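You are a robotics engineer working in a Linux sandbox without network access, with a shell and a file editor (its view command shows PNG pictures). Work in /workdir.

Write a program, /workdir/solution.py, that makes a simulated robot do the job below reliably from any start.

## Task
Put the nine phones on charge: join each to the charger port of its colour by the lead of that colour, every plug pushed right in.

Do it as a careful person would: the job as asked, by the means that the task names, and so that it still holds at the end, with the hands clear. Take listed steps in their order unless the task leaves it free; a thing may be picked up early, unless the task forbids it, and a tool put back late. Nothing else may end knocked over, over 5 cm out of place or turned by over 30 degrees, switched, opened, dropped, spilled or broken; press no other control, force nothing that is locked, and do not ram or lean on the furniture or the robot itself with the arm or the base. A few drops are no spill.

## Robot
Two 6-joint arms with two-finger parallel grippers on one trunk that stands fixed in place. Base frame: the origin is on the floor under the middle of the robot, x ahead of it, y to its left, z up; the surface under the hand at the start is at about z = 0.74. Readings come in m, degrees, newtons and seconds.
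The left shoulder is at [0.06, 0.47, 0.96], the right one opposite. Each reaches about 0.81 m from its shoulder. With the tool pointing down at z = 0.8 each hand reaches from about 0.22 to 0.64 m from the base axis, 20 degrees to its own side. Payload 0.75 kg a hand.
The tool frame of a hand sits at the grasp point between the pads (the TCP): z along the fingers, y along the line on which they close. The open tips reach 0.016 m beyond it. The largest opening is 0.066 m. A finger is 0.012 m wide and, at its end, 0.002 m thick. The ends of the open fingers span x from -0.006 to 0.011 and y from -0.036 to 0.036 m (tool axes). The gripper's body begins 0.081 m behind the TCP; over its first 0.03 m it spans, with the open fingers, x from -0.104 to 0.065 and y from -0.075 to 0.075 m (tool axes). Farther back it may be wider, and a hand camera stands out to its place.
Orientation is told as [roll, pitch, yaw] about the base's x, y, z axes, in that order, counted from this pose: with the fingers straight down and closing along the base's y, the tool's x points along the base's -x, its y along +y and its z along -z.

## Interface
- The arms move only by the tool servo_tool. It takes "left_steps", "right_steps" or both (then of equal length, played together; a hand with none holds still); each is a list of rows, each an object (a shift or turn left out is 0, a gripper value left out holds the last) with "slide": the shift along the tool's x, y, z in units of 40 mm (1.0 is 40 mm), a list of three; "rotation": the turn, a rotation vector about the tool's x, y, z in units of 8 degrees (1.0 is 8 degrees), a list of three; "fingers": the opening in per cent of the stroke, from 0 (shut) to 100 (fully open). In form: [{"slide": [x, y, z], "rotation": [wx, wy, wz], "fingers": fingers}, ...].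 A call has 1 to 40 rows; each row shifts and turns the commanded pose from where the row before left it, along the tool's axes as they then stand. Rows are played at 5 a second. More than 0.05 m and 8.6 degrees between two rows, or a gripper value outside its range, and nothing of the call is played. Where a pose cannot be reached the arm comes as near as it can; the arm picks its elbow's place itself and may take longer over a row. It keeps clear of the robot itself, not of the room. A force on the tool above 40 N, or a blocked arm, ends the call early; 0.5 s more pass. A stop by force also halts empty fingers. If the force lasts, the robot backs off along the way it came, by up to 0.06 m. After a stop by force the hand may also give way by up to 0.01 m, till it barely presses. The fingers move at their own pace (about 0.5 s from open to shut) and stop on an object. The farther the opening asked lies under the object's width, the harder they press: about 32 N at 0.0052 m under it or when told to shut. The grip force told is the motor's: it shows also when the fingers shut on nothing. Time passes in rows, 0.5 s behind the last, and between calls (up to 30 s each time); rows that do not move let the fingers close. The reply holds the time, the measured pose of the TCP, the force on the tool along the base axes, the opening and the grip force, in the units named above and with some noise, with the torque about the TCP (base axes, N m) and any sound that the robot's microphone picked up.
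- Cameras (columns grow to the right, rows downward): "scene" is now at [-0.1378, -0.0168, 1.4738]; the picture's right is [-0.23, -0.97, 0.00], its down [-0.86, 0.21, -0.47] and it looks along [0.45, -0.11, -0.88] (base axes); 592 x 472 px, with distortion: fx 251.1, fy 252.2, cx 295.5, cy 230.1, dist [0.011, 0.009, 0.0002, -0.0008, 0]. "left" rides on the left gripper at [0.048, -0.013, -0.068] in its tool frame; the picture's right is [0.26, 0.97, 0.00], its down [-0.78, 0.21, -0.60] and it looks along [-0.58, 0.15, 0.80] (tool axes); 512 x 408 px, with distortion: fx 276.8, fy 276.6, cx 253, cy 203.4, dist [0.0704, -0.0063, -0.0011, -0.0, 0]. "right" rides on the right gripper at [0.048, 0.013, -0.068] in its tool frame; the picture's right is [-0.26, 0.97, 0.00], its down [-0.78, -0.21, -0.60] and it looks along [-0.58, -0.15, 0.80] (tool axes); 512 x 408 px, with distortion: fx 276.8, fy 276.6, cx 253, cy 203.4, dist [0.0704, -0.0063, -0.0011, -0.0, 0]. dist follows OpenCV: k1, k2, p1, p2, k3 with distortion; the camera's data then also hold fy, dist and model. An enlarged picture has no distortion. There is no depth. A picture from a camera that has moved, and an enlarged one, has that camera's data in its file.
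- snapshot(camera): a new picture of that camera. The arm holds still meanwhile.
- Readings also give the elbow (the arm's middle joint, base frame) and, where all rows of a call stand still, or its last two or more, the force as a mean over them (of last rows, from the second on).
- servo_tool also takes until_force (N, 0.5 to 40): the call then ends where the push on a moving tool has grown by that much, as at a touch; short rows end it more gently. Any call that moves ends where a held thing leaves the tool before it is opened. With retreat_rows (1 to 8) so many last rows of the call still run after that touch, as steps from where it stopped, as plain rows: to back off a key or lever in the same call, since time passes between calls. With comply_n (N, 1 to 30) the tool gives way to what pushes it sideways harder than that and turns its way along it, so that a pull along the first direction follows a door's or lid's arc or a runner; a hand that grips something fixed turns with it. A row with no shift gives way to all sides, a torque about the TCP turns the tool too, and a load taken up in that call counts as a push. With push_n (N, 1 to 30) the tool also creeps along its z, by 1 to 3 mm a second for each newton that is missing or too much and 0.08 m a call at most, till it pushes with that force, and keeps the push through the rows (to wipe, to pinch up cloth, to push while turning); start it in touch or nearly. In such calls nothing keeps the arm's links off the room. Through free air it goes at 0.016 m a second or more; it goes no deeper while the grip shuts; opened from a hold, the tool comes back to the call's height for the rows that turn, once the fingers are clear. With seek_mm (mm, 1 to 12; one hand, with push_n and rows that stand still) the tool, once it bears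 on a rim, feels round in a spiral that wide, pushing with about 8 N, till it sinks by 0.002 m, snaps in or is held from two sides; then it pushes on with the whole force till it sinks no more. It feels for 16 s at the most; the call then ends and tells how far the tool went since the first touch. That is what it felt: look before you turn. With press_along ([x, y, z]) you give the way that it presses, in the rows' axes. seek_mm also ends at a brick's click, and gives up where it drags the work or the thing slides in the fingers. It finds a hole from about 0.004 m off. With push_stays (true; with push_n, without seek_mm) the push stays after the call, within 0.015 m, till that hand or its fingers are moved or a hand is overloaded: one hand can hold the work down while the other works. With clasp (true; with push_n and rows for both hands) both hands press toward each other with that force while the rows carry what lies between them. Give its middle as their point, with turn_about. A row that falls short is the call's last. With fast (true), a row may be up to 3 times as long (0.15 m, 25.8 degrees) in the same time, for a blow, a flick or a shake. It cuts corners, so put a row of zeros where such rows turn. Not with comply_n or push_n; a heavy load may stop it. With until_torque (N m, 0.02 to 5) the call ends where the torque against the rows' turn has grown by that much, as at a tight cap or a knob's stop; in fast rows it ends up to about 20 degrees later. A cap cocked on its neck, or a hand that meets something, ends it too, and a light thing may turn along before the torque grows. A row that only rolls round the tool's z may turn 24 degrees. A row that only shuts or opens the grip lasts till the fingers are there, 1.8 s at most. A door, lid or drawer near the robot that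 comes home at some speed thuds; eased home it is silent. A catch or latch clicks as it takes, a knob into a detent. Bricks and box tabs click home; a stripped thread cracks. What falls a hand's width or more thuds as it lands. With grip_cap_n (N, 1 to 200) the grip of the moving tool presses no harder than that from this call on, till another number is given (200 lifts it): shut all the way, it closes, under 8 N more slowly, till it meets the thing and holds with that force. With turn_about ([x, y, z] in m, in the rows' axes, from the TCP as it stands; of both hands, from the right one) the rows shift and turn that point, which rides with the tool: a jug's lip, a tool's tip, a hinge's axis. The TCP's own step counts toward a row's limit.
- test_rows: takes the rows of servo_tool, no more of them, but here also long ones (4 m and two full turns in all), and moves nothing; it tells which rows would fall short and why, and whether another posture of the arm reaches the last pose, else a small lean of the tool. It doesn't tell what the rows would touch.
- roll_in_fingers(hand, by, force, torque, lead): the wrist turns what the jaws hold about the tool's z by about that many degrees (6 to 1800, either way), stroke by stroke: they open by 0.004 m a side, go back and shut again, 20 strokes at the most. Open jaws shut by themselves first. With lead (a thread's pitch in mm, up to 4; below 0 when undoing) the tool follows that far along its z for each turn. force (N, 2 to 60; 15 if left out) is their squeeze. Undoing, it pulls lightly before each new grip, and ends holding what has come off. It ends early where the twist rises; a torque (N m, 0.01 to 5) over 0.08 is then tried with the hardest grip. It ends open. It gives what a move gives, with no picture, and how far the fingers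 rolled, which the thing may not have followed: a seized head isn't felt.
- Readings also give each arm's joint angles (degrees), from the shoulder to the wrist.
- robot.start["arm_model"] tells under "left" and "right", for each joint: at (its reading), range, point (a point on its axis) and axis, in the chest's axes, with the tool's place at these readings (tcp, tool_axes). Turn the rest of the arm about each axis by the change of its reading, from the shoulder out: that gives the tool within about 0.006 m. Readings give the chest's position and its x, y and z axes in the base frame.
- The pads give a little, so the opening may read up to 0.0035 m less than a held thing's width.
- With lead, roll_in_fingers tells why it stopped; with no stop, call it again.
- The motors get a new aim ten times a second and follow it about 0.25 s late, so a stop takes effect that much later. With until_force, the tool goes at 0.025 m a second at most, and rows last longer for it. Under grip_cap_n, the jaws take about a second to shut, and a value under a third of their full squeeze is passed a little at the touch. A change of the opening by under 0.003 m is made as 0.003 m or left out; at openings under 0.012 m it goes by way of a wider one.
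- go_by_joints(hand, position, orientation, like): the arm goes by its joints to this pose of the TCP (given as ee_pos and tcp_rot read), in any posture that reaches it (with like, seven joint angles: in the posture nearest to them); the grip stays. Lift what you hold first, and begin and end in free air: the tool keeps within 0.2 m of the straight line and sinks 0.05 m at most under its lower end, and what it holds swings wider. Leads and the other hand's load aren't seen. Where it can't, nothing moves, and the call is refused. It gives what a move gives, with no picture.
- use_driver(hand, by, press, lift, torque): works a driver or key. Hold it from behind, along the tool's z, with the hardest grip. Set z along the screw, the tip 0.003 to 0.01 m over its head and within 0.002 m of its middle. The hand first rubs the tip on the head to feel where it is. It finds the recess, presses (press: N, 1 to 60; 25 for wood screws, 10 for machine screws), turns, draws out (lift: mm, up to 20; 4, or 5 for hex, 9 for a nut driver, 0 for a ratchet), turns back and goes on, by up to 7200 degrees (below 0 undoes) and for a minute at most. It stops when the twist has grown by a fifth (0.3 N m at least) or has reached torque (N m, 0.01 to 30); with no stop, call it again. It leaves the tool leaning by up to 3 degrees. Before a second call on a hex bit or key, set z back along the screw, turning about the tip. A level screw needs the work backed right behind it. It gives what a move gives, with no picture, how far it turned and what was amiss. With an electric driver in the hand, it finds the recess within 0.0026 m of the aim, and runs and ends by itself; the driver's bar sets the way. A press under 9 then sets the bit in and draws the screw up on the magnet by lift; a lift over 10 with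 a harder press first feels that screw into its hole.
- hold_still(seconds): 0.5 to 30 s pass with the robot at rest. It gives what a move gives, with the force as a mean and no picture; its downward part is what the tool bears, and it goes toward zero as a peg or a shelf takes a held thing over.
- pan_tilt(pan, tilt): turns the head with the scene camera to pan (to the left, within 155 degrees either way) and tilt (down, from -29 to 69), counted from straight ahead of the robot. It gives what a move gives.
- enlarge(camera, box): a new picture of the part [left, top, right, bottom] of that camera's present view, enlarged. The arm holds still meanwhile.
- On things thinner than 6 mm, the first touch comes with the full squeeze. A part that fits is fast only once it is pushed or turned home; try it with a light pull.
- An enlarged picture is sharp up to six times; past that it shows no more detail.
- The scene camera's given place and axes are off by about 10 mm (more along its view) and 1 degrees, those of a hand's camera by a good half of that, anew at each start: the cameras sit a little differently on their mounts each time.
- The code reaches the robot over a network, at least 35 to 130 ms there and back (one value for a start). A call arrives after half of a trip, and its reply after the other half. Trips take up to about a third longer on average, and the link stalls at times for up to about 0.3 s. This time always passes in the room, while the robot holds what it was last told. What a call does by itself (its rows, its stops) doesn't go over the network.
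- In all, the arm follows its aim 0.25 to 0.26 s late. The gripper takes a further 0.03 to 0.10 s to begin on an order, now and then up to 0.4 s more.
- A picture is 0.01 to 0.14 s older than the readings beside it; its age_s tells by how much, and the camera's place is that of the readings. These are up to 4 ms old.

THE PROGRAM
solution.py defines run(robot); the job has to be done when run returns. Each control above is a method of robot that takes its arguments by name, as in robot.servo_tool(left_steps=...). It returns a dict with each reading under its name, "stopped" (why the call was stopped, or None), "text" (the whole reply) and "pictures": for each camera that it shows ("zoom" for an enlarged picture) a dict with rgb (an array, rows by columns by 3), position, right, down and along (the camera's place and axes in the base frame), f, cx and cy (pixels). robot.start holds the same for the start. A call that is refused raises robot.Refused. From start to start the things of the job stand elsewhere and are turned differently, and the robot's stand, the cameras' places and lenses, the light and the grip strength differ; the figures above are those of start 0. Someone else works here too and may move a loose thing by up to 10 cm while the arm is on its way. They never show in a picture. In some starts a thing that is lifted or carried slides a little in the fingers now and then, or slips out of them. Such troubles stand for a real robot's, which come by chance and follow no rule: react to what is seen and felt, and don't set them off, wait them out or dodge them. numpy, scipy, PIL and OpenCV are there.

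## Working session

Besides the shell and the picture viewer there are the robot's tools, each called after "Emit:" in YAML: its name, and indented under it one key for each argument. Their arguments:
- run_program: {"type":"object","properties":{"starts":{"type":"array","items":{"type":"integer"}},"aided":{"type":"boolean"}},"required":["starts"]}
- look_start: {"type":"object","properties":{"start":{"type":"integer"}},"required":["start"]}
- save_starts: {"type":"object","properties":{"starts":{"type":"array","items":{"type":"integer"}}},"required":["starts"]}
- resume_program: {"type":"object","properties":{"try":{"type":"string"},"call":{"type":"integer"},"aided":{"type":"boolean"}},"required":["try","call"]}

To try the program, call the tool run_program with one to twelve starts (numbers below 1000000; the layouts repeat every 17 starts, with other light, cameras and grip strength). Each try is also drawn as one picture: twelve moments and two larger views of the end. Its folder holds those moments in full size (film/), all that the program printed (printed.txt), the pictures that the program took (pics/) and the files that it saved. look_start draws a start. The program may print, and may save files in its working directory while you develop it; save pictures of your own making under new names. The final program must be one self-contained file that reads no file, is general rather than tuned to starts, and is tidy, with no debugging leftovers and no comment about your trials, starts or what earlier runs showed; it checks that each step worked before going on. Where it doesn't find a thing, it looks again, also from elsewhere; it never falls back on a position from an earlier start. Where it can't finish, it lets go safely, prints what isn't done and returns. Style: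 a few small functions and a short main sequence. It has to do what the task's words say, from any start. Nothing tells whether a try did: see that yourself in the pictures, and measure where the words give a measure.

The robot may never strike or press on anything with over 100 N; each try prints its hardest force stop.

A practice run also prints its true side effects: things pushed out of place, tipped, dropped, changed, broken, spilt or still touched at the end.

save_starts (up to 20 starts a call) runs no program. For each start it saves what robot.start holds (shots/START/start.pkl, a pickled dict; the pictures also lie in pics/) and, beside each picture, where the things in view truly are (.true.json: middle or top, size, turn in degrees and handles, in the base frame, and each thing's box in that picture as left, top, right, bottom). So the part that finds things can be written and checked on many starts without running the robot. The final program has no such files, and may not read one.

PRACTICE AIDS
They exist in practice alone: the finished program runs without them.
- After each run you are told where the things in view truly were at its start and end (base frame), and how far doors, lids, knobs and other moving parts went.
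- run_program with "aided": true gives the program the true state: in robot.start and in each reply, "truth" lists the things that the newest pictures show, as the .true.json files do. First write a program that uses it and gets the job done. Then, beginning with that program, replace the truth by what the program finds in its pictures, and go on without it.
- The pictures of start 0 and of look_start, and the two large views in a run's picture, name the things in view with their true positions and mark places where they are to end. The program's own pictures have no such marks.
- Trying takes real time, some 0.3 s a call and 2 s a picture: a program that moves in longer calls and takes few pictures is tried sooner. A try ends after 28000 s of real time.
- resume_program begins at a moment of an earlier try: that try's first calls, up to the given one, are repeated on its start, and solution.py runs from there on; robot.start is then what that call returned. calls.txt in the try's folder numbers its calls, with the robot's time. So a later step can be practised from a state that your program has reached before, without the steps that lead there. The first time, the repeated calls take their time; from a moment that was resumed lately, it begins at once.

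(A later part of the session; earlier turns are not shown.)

```bash
cd /workdir; ls; ls runs | tail -5; cat build.sh; cat dev/e21.py; wc -l src/*.py
```

```text
__pycache__
build.sh
dev
old
pics
runs
shots
solution.py
src
start0
tmp
030_start85
031_start78
032_start78
033_start78
034_start78
#!/bin/bash
# ./build.sh final | dev | path/to/experiment.py
cd /workdir
parts=$(ls src/[a-z]_*.py)
if [ "$1" = final ]; then cat $parts | grep -v '#DBG' > solution.py
elif [ "$1" = dev ]; then (cat $parts src/dbg.py; echo 'run = _wrap(run)') > solution.py
else (cat $parts src/dbg.py $1; echo 'run = _wrap(run)') > solution.py; fi
(cat $parts; echo 'def say(*a): pass'; echo 'U = np.array([1e3, 1e3, 1e3, 57.3, 57.3, 57.3])'; echo 'def note(*a, **k): pass') > dev/lib.py
python -m py_compile solution.py
def run(robot):
    job = Job(robot)
    job.find_station()
    for hand in job.hands: job.calibrate(hand)
    global upside_down
    true = upside_down
    def by_cable(colour, flip):
        global upside_down
        plugs = job.locate(colour)
        say('mirrored', true(plugs))
        upside_down = lambda p: flip
        job.relay(colour, {}, None if colour in (7,) else job.middle)
        upside_down = true
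    for colour, flip in ((7, False), (7, True), (7, True), (4, True), (4, True), (2, True), (2, False), (2, True)):
        say('=== TEST', NAMES[colour], flip)
        job.patience = 1; job.attempt(by_cable, colour, flip); upside_down = true
    job.survey()
   83 src/a_geom.py
  235 src/b_arm.py
   75 src/c_model.py
  362 src/d_vision.py
   45 src/dbg.py
  102 src/e_hand.py
  354 src/f_work.py
   76 src/g_scene.py
  318 src/h_job.py
 1650 total
```

```bash
cd /workdir; cat src/a_geom.py src/b_arm.py src/c_model.py
```

```text
"""Join nine phones to a charger, each by the lead of its colour."""
from collections import Counter, namedtuple
from contextlib import suppress
from functools import partial

import cv2
import numpy as np
from scipy.optimize import least_squares
from scipy.spatial.transform import Rotation

MM = 0.001
X, Y, Z = np.eye(3)
inv, norm, rad = np.linalg.inv, np.linalg.norm, np.radians


class Trouble(Exception):
    """A step did not work out."""


# ---------------------------------------------------------------- geometry

def frame(position=(0, 0, 0), turn=(0, 0, 0)):
    """A 4x4 pose from a position and a rotation vector."""
    pose = np.eye(4)
    pose[:3, :3] = cv2.Rodrigues(np.array(turn, float))[0]
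    pose[:3, 3] = position
    return pose


def turn_of(pose):
    return cv2.Rodrigues(np.ascontiguousarray(pose[:3, :3]))[0][:, 0]


def frame_from_axes(position, axes):
    u, _, vt = np.linalg.svd(np.transpose(axes))
    pose = frame(position)
    pose[:3, :3] = u @ vt
    return pose


def apply(pose, points):
    return np.asarray(points) @ pose[:3, :3].T + pose[:3, 3]


def shifted(pose, shift):
    return frame(shift) @ pose


def between(a, b, share):
    pose = a @ frame(turn=share * turn_of(inv(a) @ b))
    pose[:3, 3] = a[:3, 3] + share * (b - a)[:3, 3]
    return pose


def heading_of(pose):
    return np.arctan2(pose[1, 0], pose[0, 0])


FINGERS_DOWN = np.diag([-1.0, 1.0, -1.0, 1.0])


def hand_pose(position, lean, heading=0.0):
    """The tool with its fingers leaning forward by `lean` degrees from straight down."""
    return frame(position, heading * Z) @ frame(turn=-rad(lean) * Y) @ FINGERS_DOWN


def difference(a, b):
    """Shift and turn from pose a to pose b, along the axes of a."""
    step = inv(a) @ b
    return np.r_[step[:3, 3], turn_of(step)]


def level(pose):
    return frame(pose[:3, 3], heading_of(pose) * Z)


def grid(xs, ys, z):
    return np.stack(np.broadcast_arrays(xs[:, None], ys[None, :], z), -1)


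def box_around(point, half):
    return point + np.array([[x, y, z] for x in (-1, 1) for y in (-1, 1) for z in (-1, 1)]) * half


# ---------------------------------------------------------------- arms

STROKE = 0.066
JOINTS = [0, 1, 3, 4, 5, 6]
STIFFNESS = np.array([100.0, 200.0, 215.0, 67.0, 123.0, 60.0])   # N m per radian
STICKY = np.array([1, 1, 1, 0, 0, 0])                            # joints whose friction is worth leading
SCATTER = rad([0.06, 0.12, 0.17, 0.3, 0.3, 0.3])                 # how well a joint repeats


class Chain:
    """Kinematics of one arm. The true joint angles are the motors' plus `offsets`."""

    def __init__(self, start, side):
        model = start["arm_model"][side]
        chest = frame_from_axes(start["chest position"], start["chest axes"])
        self.zero, self.offsets = rad(model["at"])[JOINTS], np.zeros(6)
        self.low, self.high = rad(model["range"])[JOINTS].T
        self.low[2:5], self.high[3] = rad([22, -135, 9]), rad(135)   # keep off the stretched elbow and wrist
        self.points = apply(chest, model["point"])[JOINTS]
        axes = np.array(model["axis"])[JOINTS] @ chest[:3, :3].T
        self.axes = axes / norm(axes, axis=1)[:, None]
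        self.tool = chest @ frame_from_axes(model["tcp"], model["tool_axes"])

    def forward(self, q):
        """The tool's pose and the Jacobian."""
        pose, axes, points = np.eye(4), [], []
        for axis, point, angle in zip(self.axes, self.points, q + self.offsets - self.zero):
            axes.append(pose[:3, :3] @ axis)
            points.append(apply(pose, point))
            joint = frame(turn=axis * angle)
            joint[:3, 3] = point - joint[:3, :3] @ point
            pose = pose @ joint
        pose = pose @ self.tool
        return pose, np.r_[np.cross(axes, pose[:3, 3] - points).T, np.transpose(axes)]

    def inverse(self, goal, q):
        """The joint angles near q that reach the goal, or None."""
        for _ in range(25):
            pose, jacobian = self.forward(q)
            error = np.r_[(goal - pose)[:3, 3], turn_of(goal @ inv(pose))]
            step = np.linalg.solve(jacobian.T @ jacobian + 1e-6 * np.eye(6), jacobian.T @ error)
            q = q + step * min(1, 0.5 / (np.abs(step).max() + 1e-12))
            if np.abs(error).max() < 1e-4:
                return q
        return None

    def solve(self, goal):
        """The joint angles for the goal with the elbow up and the wrist bent down, or None."""
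        outward = apply(goal, -0.2 * Z) - self.points[1]
        if norm(outward) > 0.63:
            return None
        bearing = np.arctan2(outward[1], outward[0])
        roll = (np.pi - np.arctan2(-goal[0, 1], goal[1, 1]) + bearing) % (2 * np.pi) - np.pi
        q = self.inverse(goal, np.r_[bearing, rad([25, 100, 0, 50]), roll])
        if q is not None and q[4] < 0:
            q = q + [0, 0, 0, np.pi, -2 * q[4], np.pi]
        return None if q is None else (q + np.pi) % (2 * np.pi) - np.pi

    def margin(self, q):
        """Degrees to the nearest limit of a joint."""
        return -90.0 if q is None else np.degrees(np.minimum(q - self.low, self.high - q).min())


class Arm:
    """One arm, with the command that it trails and the play that its joints have."""

    def __init__(self, robot, side):
        self.robot, self.side, self.sign = robot, side, 1 if side == "left" else -1
        self.motors, self.chain = Chain(robot.start, side), Chain(robot.start, side)
        self.friction = rad([[0, 0.27], [-1.0, 0.72], [-0.45, 0.42], [0, 0], [0, 0], [0, 0]])
        self.doubt = np.array([np.diag(rad([0.3, 0.12]) ** 2)] * 6)
        self.snaps = self.pops = 0   # how often a plug was heard to latch, and to come out again
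        self.read(robot.start)
        self.aim = self.goal = self.q

    @property
    def pose(self):
        return self.chain.forward(self.q)[0]

    def read(self, reply):
        self.reply = reply #DBG
        turn = Rotation.from_euler("xyz", reply[self.side + "_tcp_rot"], degrees=True).as_rotvec()
        self.q = rad(reply[self.side + "_joint angles"])[JOINTS]
        self.refine(frame(reply[self.side + "_ee_pos"], turn) @ FINGERS_DOWN)
        self.width = reply[self.side + "_width"]
        self.snaps += (reply.get("heard") or "").count("snap")
        self.pops += (reply.get("heard") or "").count("pop")

    def refine(self, reading):
        """Take the joint angles from a reading of the tool's pose, which is the finer of the two."""
        finer = self.motors.inverse(reading, self.q)
        if finer is not None and np.abs(finer - self.q).max() < rad(3):
            self.q = finer

    def anchor(self, q):
        """Give the arm an absolute command, as the robot may have dropped the last one."""
        command, self.goal = q + self.lead(0), q
        pose = self.motors.forward(command)[0]
        angles = Rotation.from_matrix((pose @ FINGERS_DOWN)[:3, :3]).as_euler("xyz", degrees=True)
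        try:
            self.read(self.robot.go_by_joints(hand=self.side, position=pose[:3, 3].tolist(), orientation=angles.tolist(),
                                              like=np.insert(np.degrees(command), 2, 0).tolist()))
            self.aim = command
        except self.robot.Refused:
            say('ANCHOR REFUSED') #DBG
            self.glide(command, 3)

    def relax(self):
        """Bring the command back to where the arm is."""
        self.anchor(self.q)

    def give_up(self, reason):
        self.aim = self.q
        self.relax()
        raise Trouble("the %s arm %s" % (self.side, reason))

    def rows(self, path):
        """The rows that take the command through these joint angles."""
        rows, last = [], self.motors.forward(self.aim)[0]
        for q in path:
            pose = self.motors.forward(q)[0]
            step = difference(last, pose)
            for parts in range(int(max(norm(step[:3]) / 0.049, norm(step[3:]) / rad(8.4))) + 1, 0, -1):
                stop = between(last, pose, 1 / parts)
                step, last = difference(last, stop), stop
                rows.append({"slide": (step[:3] / 0.04).tolist(), "rotation": (step[3:] / rad(8)).tolist()})
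        return rows

    def play(self, path, opening=None):
        """Send the arm through these joint angles, one per row."""
        rows = self.rows(path)
        self.aim = path[-1]
        if opening is not None:
            rows[0]["fingers"] = min(100, opening / STROKE * 100)
        for first in range(0, len(rows), 40):
            before = self.q #DBG
            reply = self.robot.servo_tool(**{self.side + "_steps": rows[first:first + 40]})
            self.read(reply)
            note('play', side=self.side, path=np.array(path), q0=before, q=self.q, t=reply['time']) #DBG
            if reply["stopped"]:
                say('STOPPED', reply["stopped"]) #DBG
                self.give_up("was stopped")

    def reach(self, goal, near=None):
        q = self.chain.solve(goal) if near is None else self.chain.inverse(goal, near)
        if self.chain.margin(q) < 0.3:
            raise Trouble("a pose is out of the %s arm's reach" % self.side)
        return q

    def eased(self, pose):
        """This pose, turned as little as it takes for the joints to reach it with ease."""
        outward = pose[:2, 3] - self.chain.points[0, :2]
        easy = hand_pose(pose[:3, 3], np.interp(norm(outward), (0.25, 0.7), (0, 55)), np.arctan2(outward[1], outward[0]))
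        for share in np.linspace(0, 1, 13):
            if self.chain.margin(self.chain.solve(between(pose, easy, share))) > 4:
                break
        return between(pose, easy, share)

    def at_height(self, pose, z):
        return self.eased(shifted(pose, (z - pose[2, 3]) * Z))

    def strain(self, *poses):
        """0 if the joints reach all these poses with ease, more near their limits, infinite beyond."""
        margin = 90
        for pose in poses:
            margin = min(margin, self.chain.margin(self.chain.solve(pose)))
            if margin < 3:
                return np.inf
        return max(0, 12 - margin) / 5

    def lead(self, way):
        """How far the command has to lie from joints that are to move this way."""
        return self.friction[:, 0] + way * self.friction[:, 1]

    def learn(self, way, travel):
        """A Kalman step on each joint's sag and friction."""
        self.doubt[:, 0, 0] += (0.01 * travel + rad(0.02)) ** 2
        seen = np.c_[np.ones(6), way]
        reach = np.einsum("jab,jb->ja", self.doubt, seen)
        gain = reach / ((seen * reach).sum(1) + SCATTER ** 2)[:, None]
        gain[(way == 0) & (STICKY == 1)] = 0
        self.friction += gain * np.clip(self.aim - self.q - self.lead(way), -rad(1), rad(1))[:, None]
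        self.doubt -= gain[:, :, None] * reach[:, None, :]

    def move(self, *goals, step=0.04, opening=None):
        """Go through free air to each goal in turn; the joints take the straight way."""
        begin, path = self.q, [self.goal]
        for goal in goals:
            q, apart = self.reach(goal), difference(self.chain.forward(path[-1])[0], goal)
            count = int(max(norm(apart[:3]) / step, norm(apart[3:]) / rad(7), np.abs(q - path[-1]).max() / rad(10))) + 1
            path += list(np.linspace(path[-1], q, count + 1)[1:])
        way = np.sign(path[-1] - path[-2]) * (np.abs(path[-1] - path[-2]) > rad(0.3)) * STICKY
        self.goal = path[-1]
        self.play([q + self.lead(0) for q in path[1:-1]] + [self.goal + self.lead(way)], opening)
        if norm(difference(self.pose, goals[-1]) * [1, 1, 1, 0.2, 0.2, 0.2]) > 0.03:
            say('SHORT', np.degrees(self.q - self.goal)) #DBG
            self.give_up("fell short")
        self.learn(way, np.abs(self.q - begin).max())

    def glide(self, command, rows=1):
        rows = max(rows, int(np.abs(command - self.aim).max() / rad(2)) + 1)
        self.play(list(np.linspace(self.aim, command, rows + 1)[1:]))

    def nudge(self, goal, free=True):
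        """A short, exact move."""
        self.goal = self.reach(goal, self.q)
        way = np.sign(self.goal - self.q) * (np.abs(self.goal - self.q) > rad(0.015)) * STICKY
        self.glide(self.goal + self.lead(way))
        if free:
            self.learn(way, 0)

    def bearing(self, q, way, force):
        """The command that presses from these joint angles with that force, while the tool moves this way."""
        jacobian = self.chain.forward(q)[1]
        way = np.clip(np.linalg.solve(jacobian, np.r_[way, 0, 0, 0]) / 0.3, -1, 1) * STICKY
        return q + self.lead(way) + jacobian[:3].T @ force / STIFFNESS

    def push(self, goal, along, force):
        """Bear toward the goal: the command lies as far beyond it as this force bends the joints.

        Past 21 N such a command would count as a blocked arm, so the robot's own pressing adds the rest."""
        self.goal = self.reach(goal, self.q)
        if force <= 21:
            self.glide(self.bearing(self.goal, along, along * force), 2)
        else:
            rows = {self.side + "_steps": [{"slide": [0, 0, 0]}] * 5}
            self.read(self.robot.servo_tool(**rows, push_n=force - 8, press_along=(along @ self.pose[:3, :3]).tolist()))

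    def fingers(self, opening):
        """Set the opening, in metres."""
        self.play([self.aim] * 3, opening)
        if opening == 0 or abs(self.width - opening) > 2 * MM:
            self.read(self.robot.hold_still(seconds=0.5))


# ---------------------------------------------------------------- the things

TABLE = 0.74
NAMES = ["red", "blue", "yellow", "green", "pink", "orange", "teal", "white", "purple"]
WHITE, WOOD = NAMES.index("white"), len(NAMES)
# Colours in units of the grey mat: the nine leads, then the wood.
TINTS = np.array([[1.66, 0.4, 0.33], [0.55, 0.9, 1.6], [2.04, 1.71, 0.3], [0.67, 1.3, 0.67], [2.1, 1.35, 1.55],
                  [2.0, 1.02, 0.3], [0.37, 1.12, 1.11], [2.2, 2.2, 2.15], [1.08, 0.7, 1.39], [1.35, 1.08, 0.81]])
PITCH = 0.043
SPAN = 0.045   # how far to the right of the large plug the small one comes to lie
BEND = np.array([-0.14, -0.021, 0])   # and where, from there, the middle of the cable does
PORT_HEIGHT = 0.021
PLATE = 0.013   # how far a charger port's coloured plate reaches below it
SHELVES = np.array([[0.041, 0, 0.034], [0.0815, 0, 0.0715]])   # from a charger port to the phone above it
# Outline of a fingertip in the tool frame, with y counted outward from the opening.
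FINGER = np.array([[-17, 3.1, -14], [-6, 0, 16], [3.8, 0, 16.3], [3.8, 1.55, 16.3], [6.5, 9, 1]]) * MM
# The charger and the two shelves in the station's frame, and the robot's foot in the base frame, as boxes.
STATION = np.array([[[0, -222, -21], [33, 222, 18]], [[35, -222, -21], [250, 222, 39]], [[78, -178, 39], [250, 178, 78]]]) * MM
FOOT = np.array([[[-0.3, -1, 0], [0.195, 1, 0.835]]])
# Points on the outside of a half-open gripper with its cameras, in the tool frame.
GRIPPER = np.array([[x, y * side, z] for side in (1, -1) for x, y, z in (
    *np.linspace((-6, 16, 16), (-25, 36, -45), 7), *np.linspace((4, 16, 16), (22, 36, -45), 7),
    *np.linspace((0, 16, 16), (0, 42, -45), 7), (-18, 75, -75), (18, 75, -75), (-18, 50, -75), (18, 50, -75),
    (-104, 25, -90), (-55, 25, -90), (65, 25, -68))]) * MM


def clearance(points, boxes):
    return norm(np.maximum(np.maximum(boxes[:, None, 0] - points, points - boxes[:, None, 1]), 0), axis=2).min()


def rounded(x, width, height, radius):
    angles = np.linspace(0, np.pi / 2, 4)
    return [[x, sy * (width / 2 - radius * (1 - np.cos(a))), sz * (height / 2 - radius * (1 - np.sin(a)))]
            for sy in (1, -1) for sz in (1, -1) for a in angles]


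class Kind:
    """A kind of plug and its port. A plug's frame lies at the foot of its nose, x along the nose."""

    def __init__(self, name, body, nose, port):
        self.name, self.leans = name, (-20, -10, 0, 10, 20, 25, 30, 35, 40, 45, 50)
        self.toe = -4.5 * MM   # how far forward the fingertips may come
        self.length, self.width, self.height = np.array(body) * MM
        self.nose, nose_width, nose_height = np.array(nose) * MM
        self.port = np.array(port) * MM   # half width and half height inside the rim
        bevel = 0.25 * MM
        self.body = np.vstack([rounded(x, self.width - 2 * inset, self.height - 2 * inset, 1.8 * MM - inset) for x, inset in
                               ((0, bevel), (-bevel, 0), (bevel - self.length, 0), (-self.length, bevel))])
        self.sleeve = np.array(rounded(-self.length, 5.9 * MM, 5.9 * MM, 2.95 * MM)
                               + rounded(-self.length - 8 * MM, 4.5 * MM, 4.5 * MM, 2.25 * MM))
        self.metal = np.array(rounded(0, nose_width, nose_height, 0) + rounded(self.nose, nose_width, nose_height, 0))
        self.middle = -self.length / 2 * X
        self.box = box_around(self.middle, [self.length / 2 + 0.009, self.width / 2 + 0.003, self.height / 2 + 0.003])


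LARGE = Kind("large plug", (21.9, 16, 8.03), (9, 12, 4.5), (6.6, 2.85))
SMALL = Kind("small plug", (19.85, 12, 6.55), (6.5, 8.3, 2.5), (4.75, 1.83))
CABLE = namedtuple("Cable", "name width height toe leans")("cable", 3.2 * MM, 3.2 * MM, 5 * MM, (-10, 0, 10))
PLUGS = [(colour, kind) for colour in range(9) for kind in (LARGE, SMALL)]


def port_place(colour, kind):
    """A port's frame in the station's, whose origin is the charger's middle port; x leads into the port."""
    return frame((4 - colour) * PITCH * Y + (SHELVES[colour % 2] if kind is SMALL else 0))


def lying(kind, x, y):
    """A plug flat on the table with its nose ahead, in the station's frame."""
    return frame((x, y, kind.height / 2 - PORT_HEIGHT))


def plug_name(colour, kind):
    return "the %s %s" % (NAMES[colour], kind.name)
```

```bash
cd /workdir; cat src/f_work.py
```

```text
# ---------------------------------------------------------------- handling plugs

CARRY, TRANSIT = TABLE + 0.3, TABLE + 0.18   # heights of the tool with a hanging lead, and without
LANE = 0.07                                  # how far before the charger a hanging lead clears the joined ones
FORCES = (5, 9, 13, 17, 21, 25, 29, 33)
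# Where to aim the nose, in mm to the left of and above the port's middle: a row of touches for each look at the port.
AIMS = [[(0, 0), (0, 0), (0, 0), (0, -1)], [(0, 0), (1.3, 0), (-1.3, 0), (0, 1.2)], [(0, 0), (0, -1.8), (1.3, 1), (-1.3, 1)]]
DRIFT = 0.3   # by how many mm friction draws an advancing nose toward the other arm
Seat = namedtuple("Seat", "hand lean pose")   # which hand pushed a plug in, with which lean, and where the plug then was


def grip_pose(kind, lean):
    """The tool in the frame of a plug that lies flat: fingertips all but on the table, just behind the nose."""
    tool = hand_pose((0, 0, 0), lean)
    tips = apply(tool, FINGER[1:3])
    return shifted(tool, (kind.toe - tips[:, 0].max(), 0, 0.3 * MM - kind.height / 2 - tips[:, 2].min()))


def common(a, b):
    """The choices that two tables of costs share, with their costs added."""
    return {choice: a[choice] + b[choice] for choice in a if choice in b}


def cheapest(costs):
    if not costs:
        raise Trouble("no grip fits")
    return min(costs, key=costs.get)


class Hand(SeeingArm):
    """Takes up plugs, lays them down and pushes them in. Places are given in the station's frame."""

    def __init__(self, robot, side):
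        super().__init__(robot, side)
        self.held = self.kind = self.lean = None   # the plug in the tool's frame, its kind, and the grip on it
        self.home = None                           # where it may be laid down
        self.obstacles = STATION
        self.rest = hand_pose((0.36, 0.46 * self.sign, 1.06), 15)

    def table_grips(self, kind, place):
        """How awkward each possible grip is on a plug that lies here."""
        costs = {}
        for lean in kind.leans:
            tool = place @ grip_pose(kind, lean)
            room = min(clearance(apply(tool, GRIPPER), self.obstacles), clearance(apply(self.station @ tool, GRIPPER), FOOT))
            if room > 2 * MM:
                costs[self, lean] = abs(lean - 28) / 20 + max(0, 1 - room / 0.012) + self.strain(self.station @ tool)
        return {grip: cost for grip, cost in costs.items() if cost < np.inf}

    def port_grips(self, colour, kind):
        """How awkward each possible grip is at a port. A lead is laid badly if the hand has to turn right for it."""
        port, costs = self.station @ port_place(colour, kind), {}
        for lean in kind.leans[3:]:
            grip = grip_pose(kind, lean)
            cost = abs(lean - 30) / 10 + self.strain(*[port @ frame(x * X) @ grip for x in (0.004, -0.035)])
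            if cost < np.inf:
                turn = heading_of(self.eased(shifted(port @ grip, (0, -0.07, 0.21))) @ inv(grip)) if kind is LARGE else 0
                costs[self, lean] = cost + max(0, -turn) / rad(6)
        return costs

    def travel(self, goal, opening=STROKE):
        """With empty fingers: over everything on the table to the goal."""
        here, over = self.pose, []
        if norm((goal - here)[:2, 3]) > 0.09:
            over = [self.at_height(pose, TRANSIT) for pose in (here, goal) if pose[2, 3] < TRANSIT - 0.02]
        self.move(*over, goal, step=0.048, opening=opening)

    def park(self):
        if norm((self.rest - self.pose)[:3, 3]) > 0.04:
            self.travel(self.rest, None)

    def hover(self, kind, plug, lean):
        """Go to where the camera has a good view of a plug."""
        self.travel(self.eased(shifted(level(plug) @ frame(-0.03 * X) @ grip_pose(kind, min(lean, 30)), 0.07 * Z)))

    def top_view(self, middle, reach):
        return TopView([self.look(box_around(middle, [reach, reach, 0]))], middle[:2] - reach, middle[:2] + reach, middle[2])

    def blobs(self, colour, middle, reach):
        """What looks like a plug of that colour on the table around this point."""
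        view = self.top_view(middle, reach)
        return find_plugs(view, colour, ~view.shadow(station_bodies(self.station)))

    def measure(self, colour, kind, plug, spread):
        """Fit a plug that lies at about this pose, or somewhat nearer or farther; returns the pose and its share."""
        picture, best = self.look(apply(plug, kind.box * 1.2)), (plug, 0)
        for far in (0, -0.05, 0.05):
            begin = shifted(plug, far * (plug[:3, 3] - picture.eye))
            best = max(best, fit_plug(picture, colour, kind, begin, begin, spread), key=lambda fit: fit[1])
            if best[1] > 0.8:
                break
        say('   fit', round(best[1], 2), difference(plug, best[0]) * U) #DBG
        return best

    def spot(self, colour, kind, guess):
        """The pose of a plug that lies near the guess."""
        for reach in (0.07, 0.14):
            blobs = self.blobs(colour, apply(guess, kind.middle), reach)
            for blob in sorted(blobs, key=lambda blob: blob[LARGE][0] + blob[SMALL][0] - 3 * blob[kind][0]):
                score, pose = blob[kind]
                if score > 0.45:
                    plug, share = self.measure(colour, kind, pose, spread_of(10, (5, 5, 10)))
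                    say('   spot', round(score, 2), (plug - guess)[:3, 3] * 1e3) #DBG
                    if share > 0.55:
                        return plug
        raise Trouble("%s is not where it was" % plug_name(colour, kind))

    def pick(self, colour, kind, place, lean, wanted):
        """Take up a plug that lies near this place, with this lean or else with another of the wanted grips."""
        plug = self.station @ place
        for _ in range(2):
            guess = level(plug)
            self.hover(kind, guess, lean)
            plug = self.spot(colour, kind, guess)
            grips = common(self.table_grips(kind, inv(self.station) @ plug), wanted)
            _, lean = cheapest({grip: cost + 2 * (grip[1] != lean) for grip, cost in grips.items()})
            if norm((plug - guess)[:3, 3]) < 0.04:
                break
        say('  pick', self.side, lean, (inv(self.station) @ plug)[:3, 3] * 1e3, np.degrees(turn_of(inv(self.station) @ plug))) #DBG
        self.home = lying(kind, *(inv(self.station) @ plug)[:2, 3])
        self.grasp(colour, kind, plug, lean)

    def grasp(self, colour, kind, plug, lean):
        grip = grip_pose(kind, lean)
        self.move(self.eased(shifted(plug @ grip, 0.04 * Z)), shifted(plug @ grip, 0.012 * Z), step=0.02, opening=kind.width + 0.012)
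        plug, share = self.measure(colour, kind, plug, spread_of(3, 2))
        if share < 0.4:
            raise Trouble("%s has moved" % plug_name(colour, kind))
        self.nudge(shifted(plug @ grip, 5 * MM * Z))
        for _ in range(3):
            if norm((plug @ grip - self.pose)[:3, 3]) > 1.5 * MM:
                self.nudge(plug @ grip, free=False)
        say('   at grip', difference(plug @ grip, self.pose) * U, self.reply[self.side + '_contact_force']) #DBG
        if norm((plug @ grip - self.pose)[:3, 3]) > 4.5 * MM:
            raise Trouble("something is in the way beside %s" % plug_name(colour, kind))
        if (self.pose - plug @ grip)[2, 3] > 1.5 * MM:
            self.relax()
        self.pinch(colour, kind, lean, inv(grip) @ frame(difference(inv(grip), inv(self.pose) @ plug)[:3] * [1, 0, 1]))

    def pick_cable(self, colour, place, lean):
        """Take up a cable that passes near this place, with the fingertips on the table."""
        cable, grip, self.home = self.station @ place, grip_pose(CABLE, lean), place
        self.hover(CABLE, cable, lean)
        for reach, height in ((0.03, 0.025), (0.012, 0.008)):
            view = self.top_view(cable[:3, 3], reach)
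            offsets = view.points[view.labels == colour] - cable[:3, 3]
            if len(offsets) < 20:
                raise Trouble("the %s cable is not where it was" % NAMES[colour])
            nearest = offsets[norm(offsets, axis=1).argmin()]
            cable = shifted(cable, offsets[norm(offsets - nearest, axis=1) < 6 * MM].mean(0))
            say('   cable', len(offsets), difference(self.station @ place, cable)[:3] * 1e3) #DBG
            self.move(shifted(cable @ grip, height * Z), step=0.02, opening=0.016)
        self.nudge(shifted(cable @ grip, -7 * MM * Z), free=False)
        self.relax()
        say('   at grip', difference(cable @ grip, self.pose) * U, self.reply[self.side + '_contact_force']) #DBG
        self.pinch(colour, CABLE, lean, inv(grip))

    def pinch(self, colour, kind, lean, held):
        """Shut the fingers; their opening has to be that of the one thing."""
        self.kind, self.lean, self.held = kind, lean, held
        self.fingers(0)
        if not self.holds() or self.width > kind.width - 0.4 * MM:
            say('   width', self.width) #DBG
            self.let_go()
            raise Trouble("the fingers did not shut on %s alone" % plug_name(colour, kind))

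    def holds(self):
        return self.kind is not None and abs(self.width + 1.2 * MM - self.kind.width) < 1.5 * MM

    def check_grip(self, colour):
        if not self.holds():
            say('   width', self.width) #DBG
            raise Trouble("%s is not in the fingers" % plug_name(colour, self.kind))

    def carry(self, place, margin=0.015):
        """Lift the whole lead, take it round the front of the station and let it down till the grip is just over the place.

        What hangs first comes to rest. It is set down ahead, and a single plug a margin to its own side, so that nothing crosses."""
        goal = self.station @ place @ inv(self.held)
        top = shifted(goal, {LARGE: (0.04, -margin, 0.19), SMALL: (0.04, margin, 0.19), CABLE: (0.16, 0, 0.16)}[self.kind])
        lane = [shifted(end, min(0, self.station[0, 3] - LANE - end[0, 3]) * X) for end in (self.pose, top)]
        self.move(self.at_height(self.pose, TABLE + 0.12), *[self.at_height(pose, CARRY) for pose in (self.pose, *lane, top)])
        self.home = place
        self.read(self.robot.hold_still(seconds=1.5))
        self.move(*[self.eased(between(top, goal, share)) for share in (0, 0.35, 0.7)], step=0.025)

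    def set_down(self, place):
        goal = self.station @ place @ inv(self.held)
        self.move(shifted(goal, 8 * MM * Z), step=0.02)
        self.nudge(shifted(goal, MM * Z), free=False)
        self.let_go()

    def let_go(self):
        self.fingers(min(self.width + 0.011, STROKE))
        self.held = self.kind = None
        self.move(self.eased(shifted(self.pose, (-0.005, 0, 0.04))), step=0.02)

    def withdraw(self):
        """Lay down what is still held, and clear the table."""
        if self.holds():
            goal = self.station @ self.home @ inv(self.held)
            try:
                self.move(self.eased(shifted(self.pose, 0.002 * Z - 0.015 * (self.pose @ self.held)[:3, 0])), step=0.01)
                if norm((goal - self.pose)[:2, 3]) > 0.18:
                    self.carry(self.home)
                else:
                    self.move(self.at_height(goal, max(self.pose[2, 3], goal[2, 3] + 0.015)), step=0.02)
                self.set_down(self.home)
            except Trouble:
                self.let_go()
        elif self.kind is not None:
            self.let_go()
        self.park()

    def nose_at(self, port):
        """Where the tip of the held plug is, in the port's frame."""
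        return apply(inv(port) @ self.pose @ self.held, self.kind.nose * X)

    def pose_for(self, port, tip):
        """The tool's pose that puts the tip of the held plug here, in mm in the port's frame."""
        return port @ frame(np.array(tip) * MM - self.kind.nose * X) @ inv(self.held)

    def aside(self, colour):
        """From how many mm to the right the held plug can come to its port, pushing the cables of joined leads aside."""
        port = self.station @ port_place(colour, self.kind)
        return next((y for y in (40, 22, 10) if self.strain(*[self.pose_for(port, (x, -y, 0)) for x in (-3, -30)]) < np.inf), 0)

    def measure_grip(self, colour):
        """Measure how the plug sits in the fingers."""
        self.check_grip(colour)
        picture = self.look(apply(self.pose @ self.held, self.kind.box))
        expected = self.pose @ self.held
        best = expected, 0
        for x, z, pitch in ((0, 0, 0), (0, -3, 0), (0, 3, 0), (0, 0, 15), (0, 0, -15), (-4, 0, 0), (4, 0, 0), (0, -3, -25), (0, -3, 25)):
            begin = expected @ frame(self.kind.middle + (x * MM, 0, z * MM), rad(pitch) * Y) @ frame(-self.kind.middle)
            fit = fit_plug(picture, colour, self.kind, begin, begin, spread_of((4, 0.5, 4), (1, 10, 1)), held=True)
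            best = max(best, fit, key=lambda fit: fit[1])
            if best[1] > 0.8:
                break
        say('   held', round(best[1], 2), difference(expected, best[0]) * U, self.width) #DBG
        toe, heel = apply(inv(best[0]) @ self.pose, FINGER[1:3])
        if best[1] < 0.45 or toe[0] > -MM or heel[2] > MM:
            raise Trouble("%s sits badly in the fingers" % plug_name(colour, self.kind))
        self.held = inv(self.pose) @ best[0]

    def sight_port(self, colour, port, reach):
        """The port, moved within its plane to where the camera sees it past the held plug, or None."""
        kind, plug = self.kind, self.pose @ self.held
        picture = self.look(apply(port, box_around(0, [0, 0.01 + reach, 0.006 + reach])))
        covers = picture.fingers + [apply(plug, kind.body), apply(plug, kind.metal)]
        hole = find_port(picture, colour, kind, port, reach, covers)
        if hole is None:
            say('   port not found', round(float(find_port.score), 2)) #DBG
            return None
        seen, share = fit_port(picture, kind, hole, hole, spread_of((2, 2, 2), (1, 0.4, 0.4)), covers)
        say('   port', round(float(find_port.score), 2), round(share, 2), difference(port, seen) * U, 'nose', self.nose_at(seen) * 1e3) #DBG
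        middle, eye = apply(inv(port), [seen[:3, 3], picture.eye])
        return port @ frame(middle - (middle - eye) * middle[0] / (middle - eye)[0]) if share > 0.55 else None

    def line_up(self, colour):
        """Measure the held plug beside its port, then the port from the front; returns the port's pose."""
        port = self.station @ port_place(colour, self.kind)
        self.move(self.pose_for(port, (-32, -self.aside(colour), 2)), step=0.025)
        self.measure_grip(colour)
        for inward, below in ((5, 3), (8, 8), (2, 10)):
            self.move(self.pose_for(port, (-24, -self.sign * inward, -below)), step=0.02)
            seen = self.sight_port(colour, port, 0.01)
            if seen is not None:
                self.nudge(self.pose_for(seen, (-14, -self.sign * 2, -1)))
                nearer = self.sight_port(colour, seen, 0.002)
                return seen if nearer is None else nearer
        raise Trouble("the port for %s is not in view" % plug_name(colour, self.kind))

    def sweep_in(self, colour, port):
        """Bring the nose to its port along the face, so that no cable stays between the two."""
        aside = min(self.aside(colour), 20)
        for tip in ((-10, -aside, 0), (-4, -aside, 0), (-4, -2, 0)):
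            self.nudge(self.pose_for(port, tip), free=False)

    def touch(self, port, aim):
        """Feed the plug's tip to the port's mouth."""
        for gap in (4, 2, 0, 0, 0):
            self.nudge(self.pose_for(port, (-gap, *aim)), free=gap == 2)
            say('     gap', gap, self.nose_at(port) * 1e3) #DBG
            if gap == 0 and norm(self.nose_at(port)[1:] / MM - aim) < 0.6:
                return

    def press(self, port, aim):
        """Push harder step by step, as long as the plug goes in; tells whether it snapped home, and how deep the port's mouth lay."""
        latched, tips = self.snaps - self.pops, [self.nose_at(port) / MM]
        with suppress(Trouble):
            for force in FORCES:
                self.push(self.pose_for(port, (min(tips[-1][0] + 2, 11), *aim)), port[:3, 0], force)
                tips.append(self.nose_at(port) / MM)
                say('   press', force, tips[-1], self.reply[self.side + '_contact_force'], self.snaps - self.pops - latched) #DBG
                stuck = 10 < force <= 21 and tips[-1][0] - tips[1][0] < (force - 9.5) / 7
                if self.snaps - self.pops > latched or stuck or norm(tips[-1][1:] - aim) > 3 + force / 10:
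                    break
        self.relax()
        if self.snaps - self.pops > latched:
            return True, self.nose_at(port)[0] - self.kind.nose
        return False, tips[:2][-1][0] * MM

    def deepen(self, port, depth):
        """The port, moved along the line of sight to the depth at which it was felt; the station follows it."""
        sight = (port - self.pose @ self.seat)[:3, 3]
        shift = sight / (sight @ port[:3, 0]) * np.clip(depth, -3 * MM, 3 * MM)
        self.station[:3, 3] += 0.7 * shift
        return shifted(port, shift)

    def insert(self, colour):
        """Push the held plug right into its port, and let go; returns its seat."""
        for aims in AIMS:
            port = self.line_up(colour)
            self.station[:3, 3] += 0.7 * (port - self.station @ port_place(colour, self.kind))[:3, 3]
            self.sweep_in(colour, port)
            for aim in np.add(aims, (DRIFT * self.sign, 0)):
                self.touch(port, aim)
                home, depth = self.press(port, aim)
                say('   IN' if home else 'MISSED', self.nose_at(port) * 1e3, aim, round(depth * 1e3, 1)) #DBG
                port = self.deepen(port, depth)
                if home:
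                    seat = Seat(self, self.lean, self.pose @ self.held)
                    self.let_go()
                    return seat
                self.nudge(self.pose_for(port, (-6, *aim)), free=False)
                self.check_grip(colour)
                if self.nose_at(port)[0] > max(depth, 0) + MM:
                    self.pull_out(port)
            self.move(self.pose_for(port, (-20, 0, 0)), step=0.01)
        raise Trouble("%s does not go in" % plug_name(colour, self.kind))

    def pull_out(self, seat):
        """Draw the held plug straight out of its port."""
        for force in FORCES:
            self.push(shifted(self.pose, -2 * MM * seat[:3, 0]), -seat[:3, 0], force)
            say('   pull', force, self.nose_at(seat) * 1e3, self.pops) #DBG
            if self.nose_at(seat)[0] < -2 * MM:
                break
        self.relax()
        if self.nose_at(seat)[0] > 0:
            self.let_go()
            raise Trouble("a plug does not come out")
        self.move(self.pose_for(seat, (-20, 0, 0)), step=0.01)

    def find_seated(self, colour, kind, seat):
        """The pose of a plug that was pushed in here, or None if the port shows empty."""
        plug, share = self.measure(colour, kind, seat, spread_of((5, 1.5, 1), 3))
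        if share > 0.55:
            return plug
        picture = self.look(apply(seat, box_around(0, 0.016)))
        return seat if find_port(picture, colour, kind, seat, 0.003, picture.fingers, 0.7) is None else None
```

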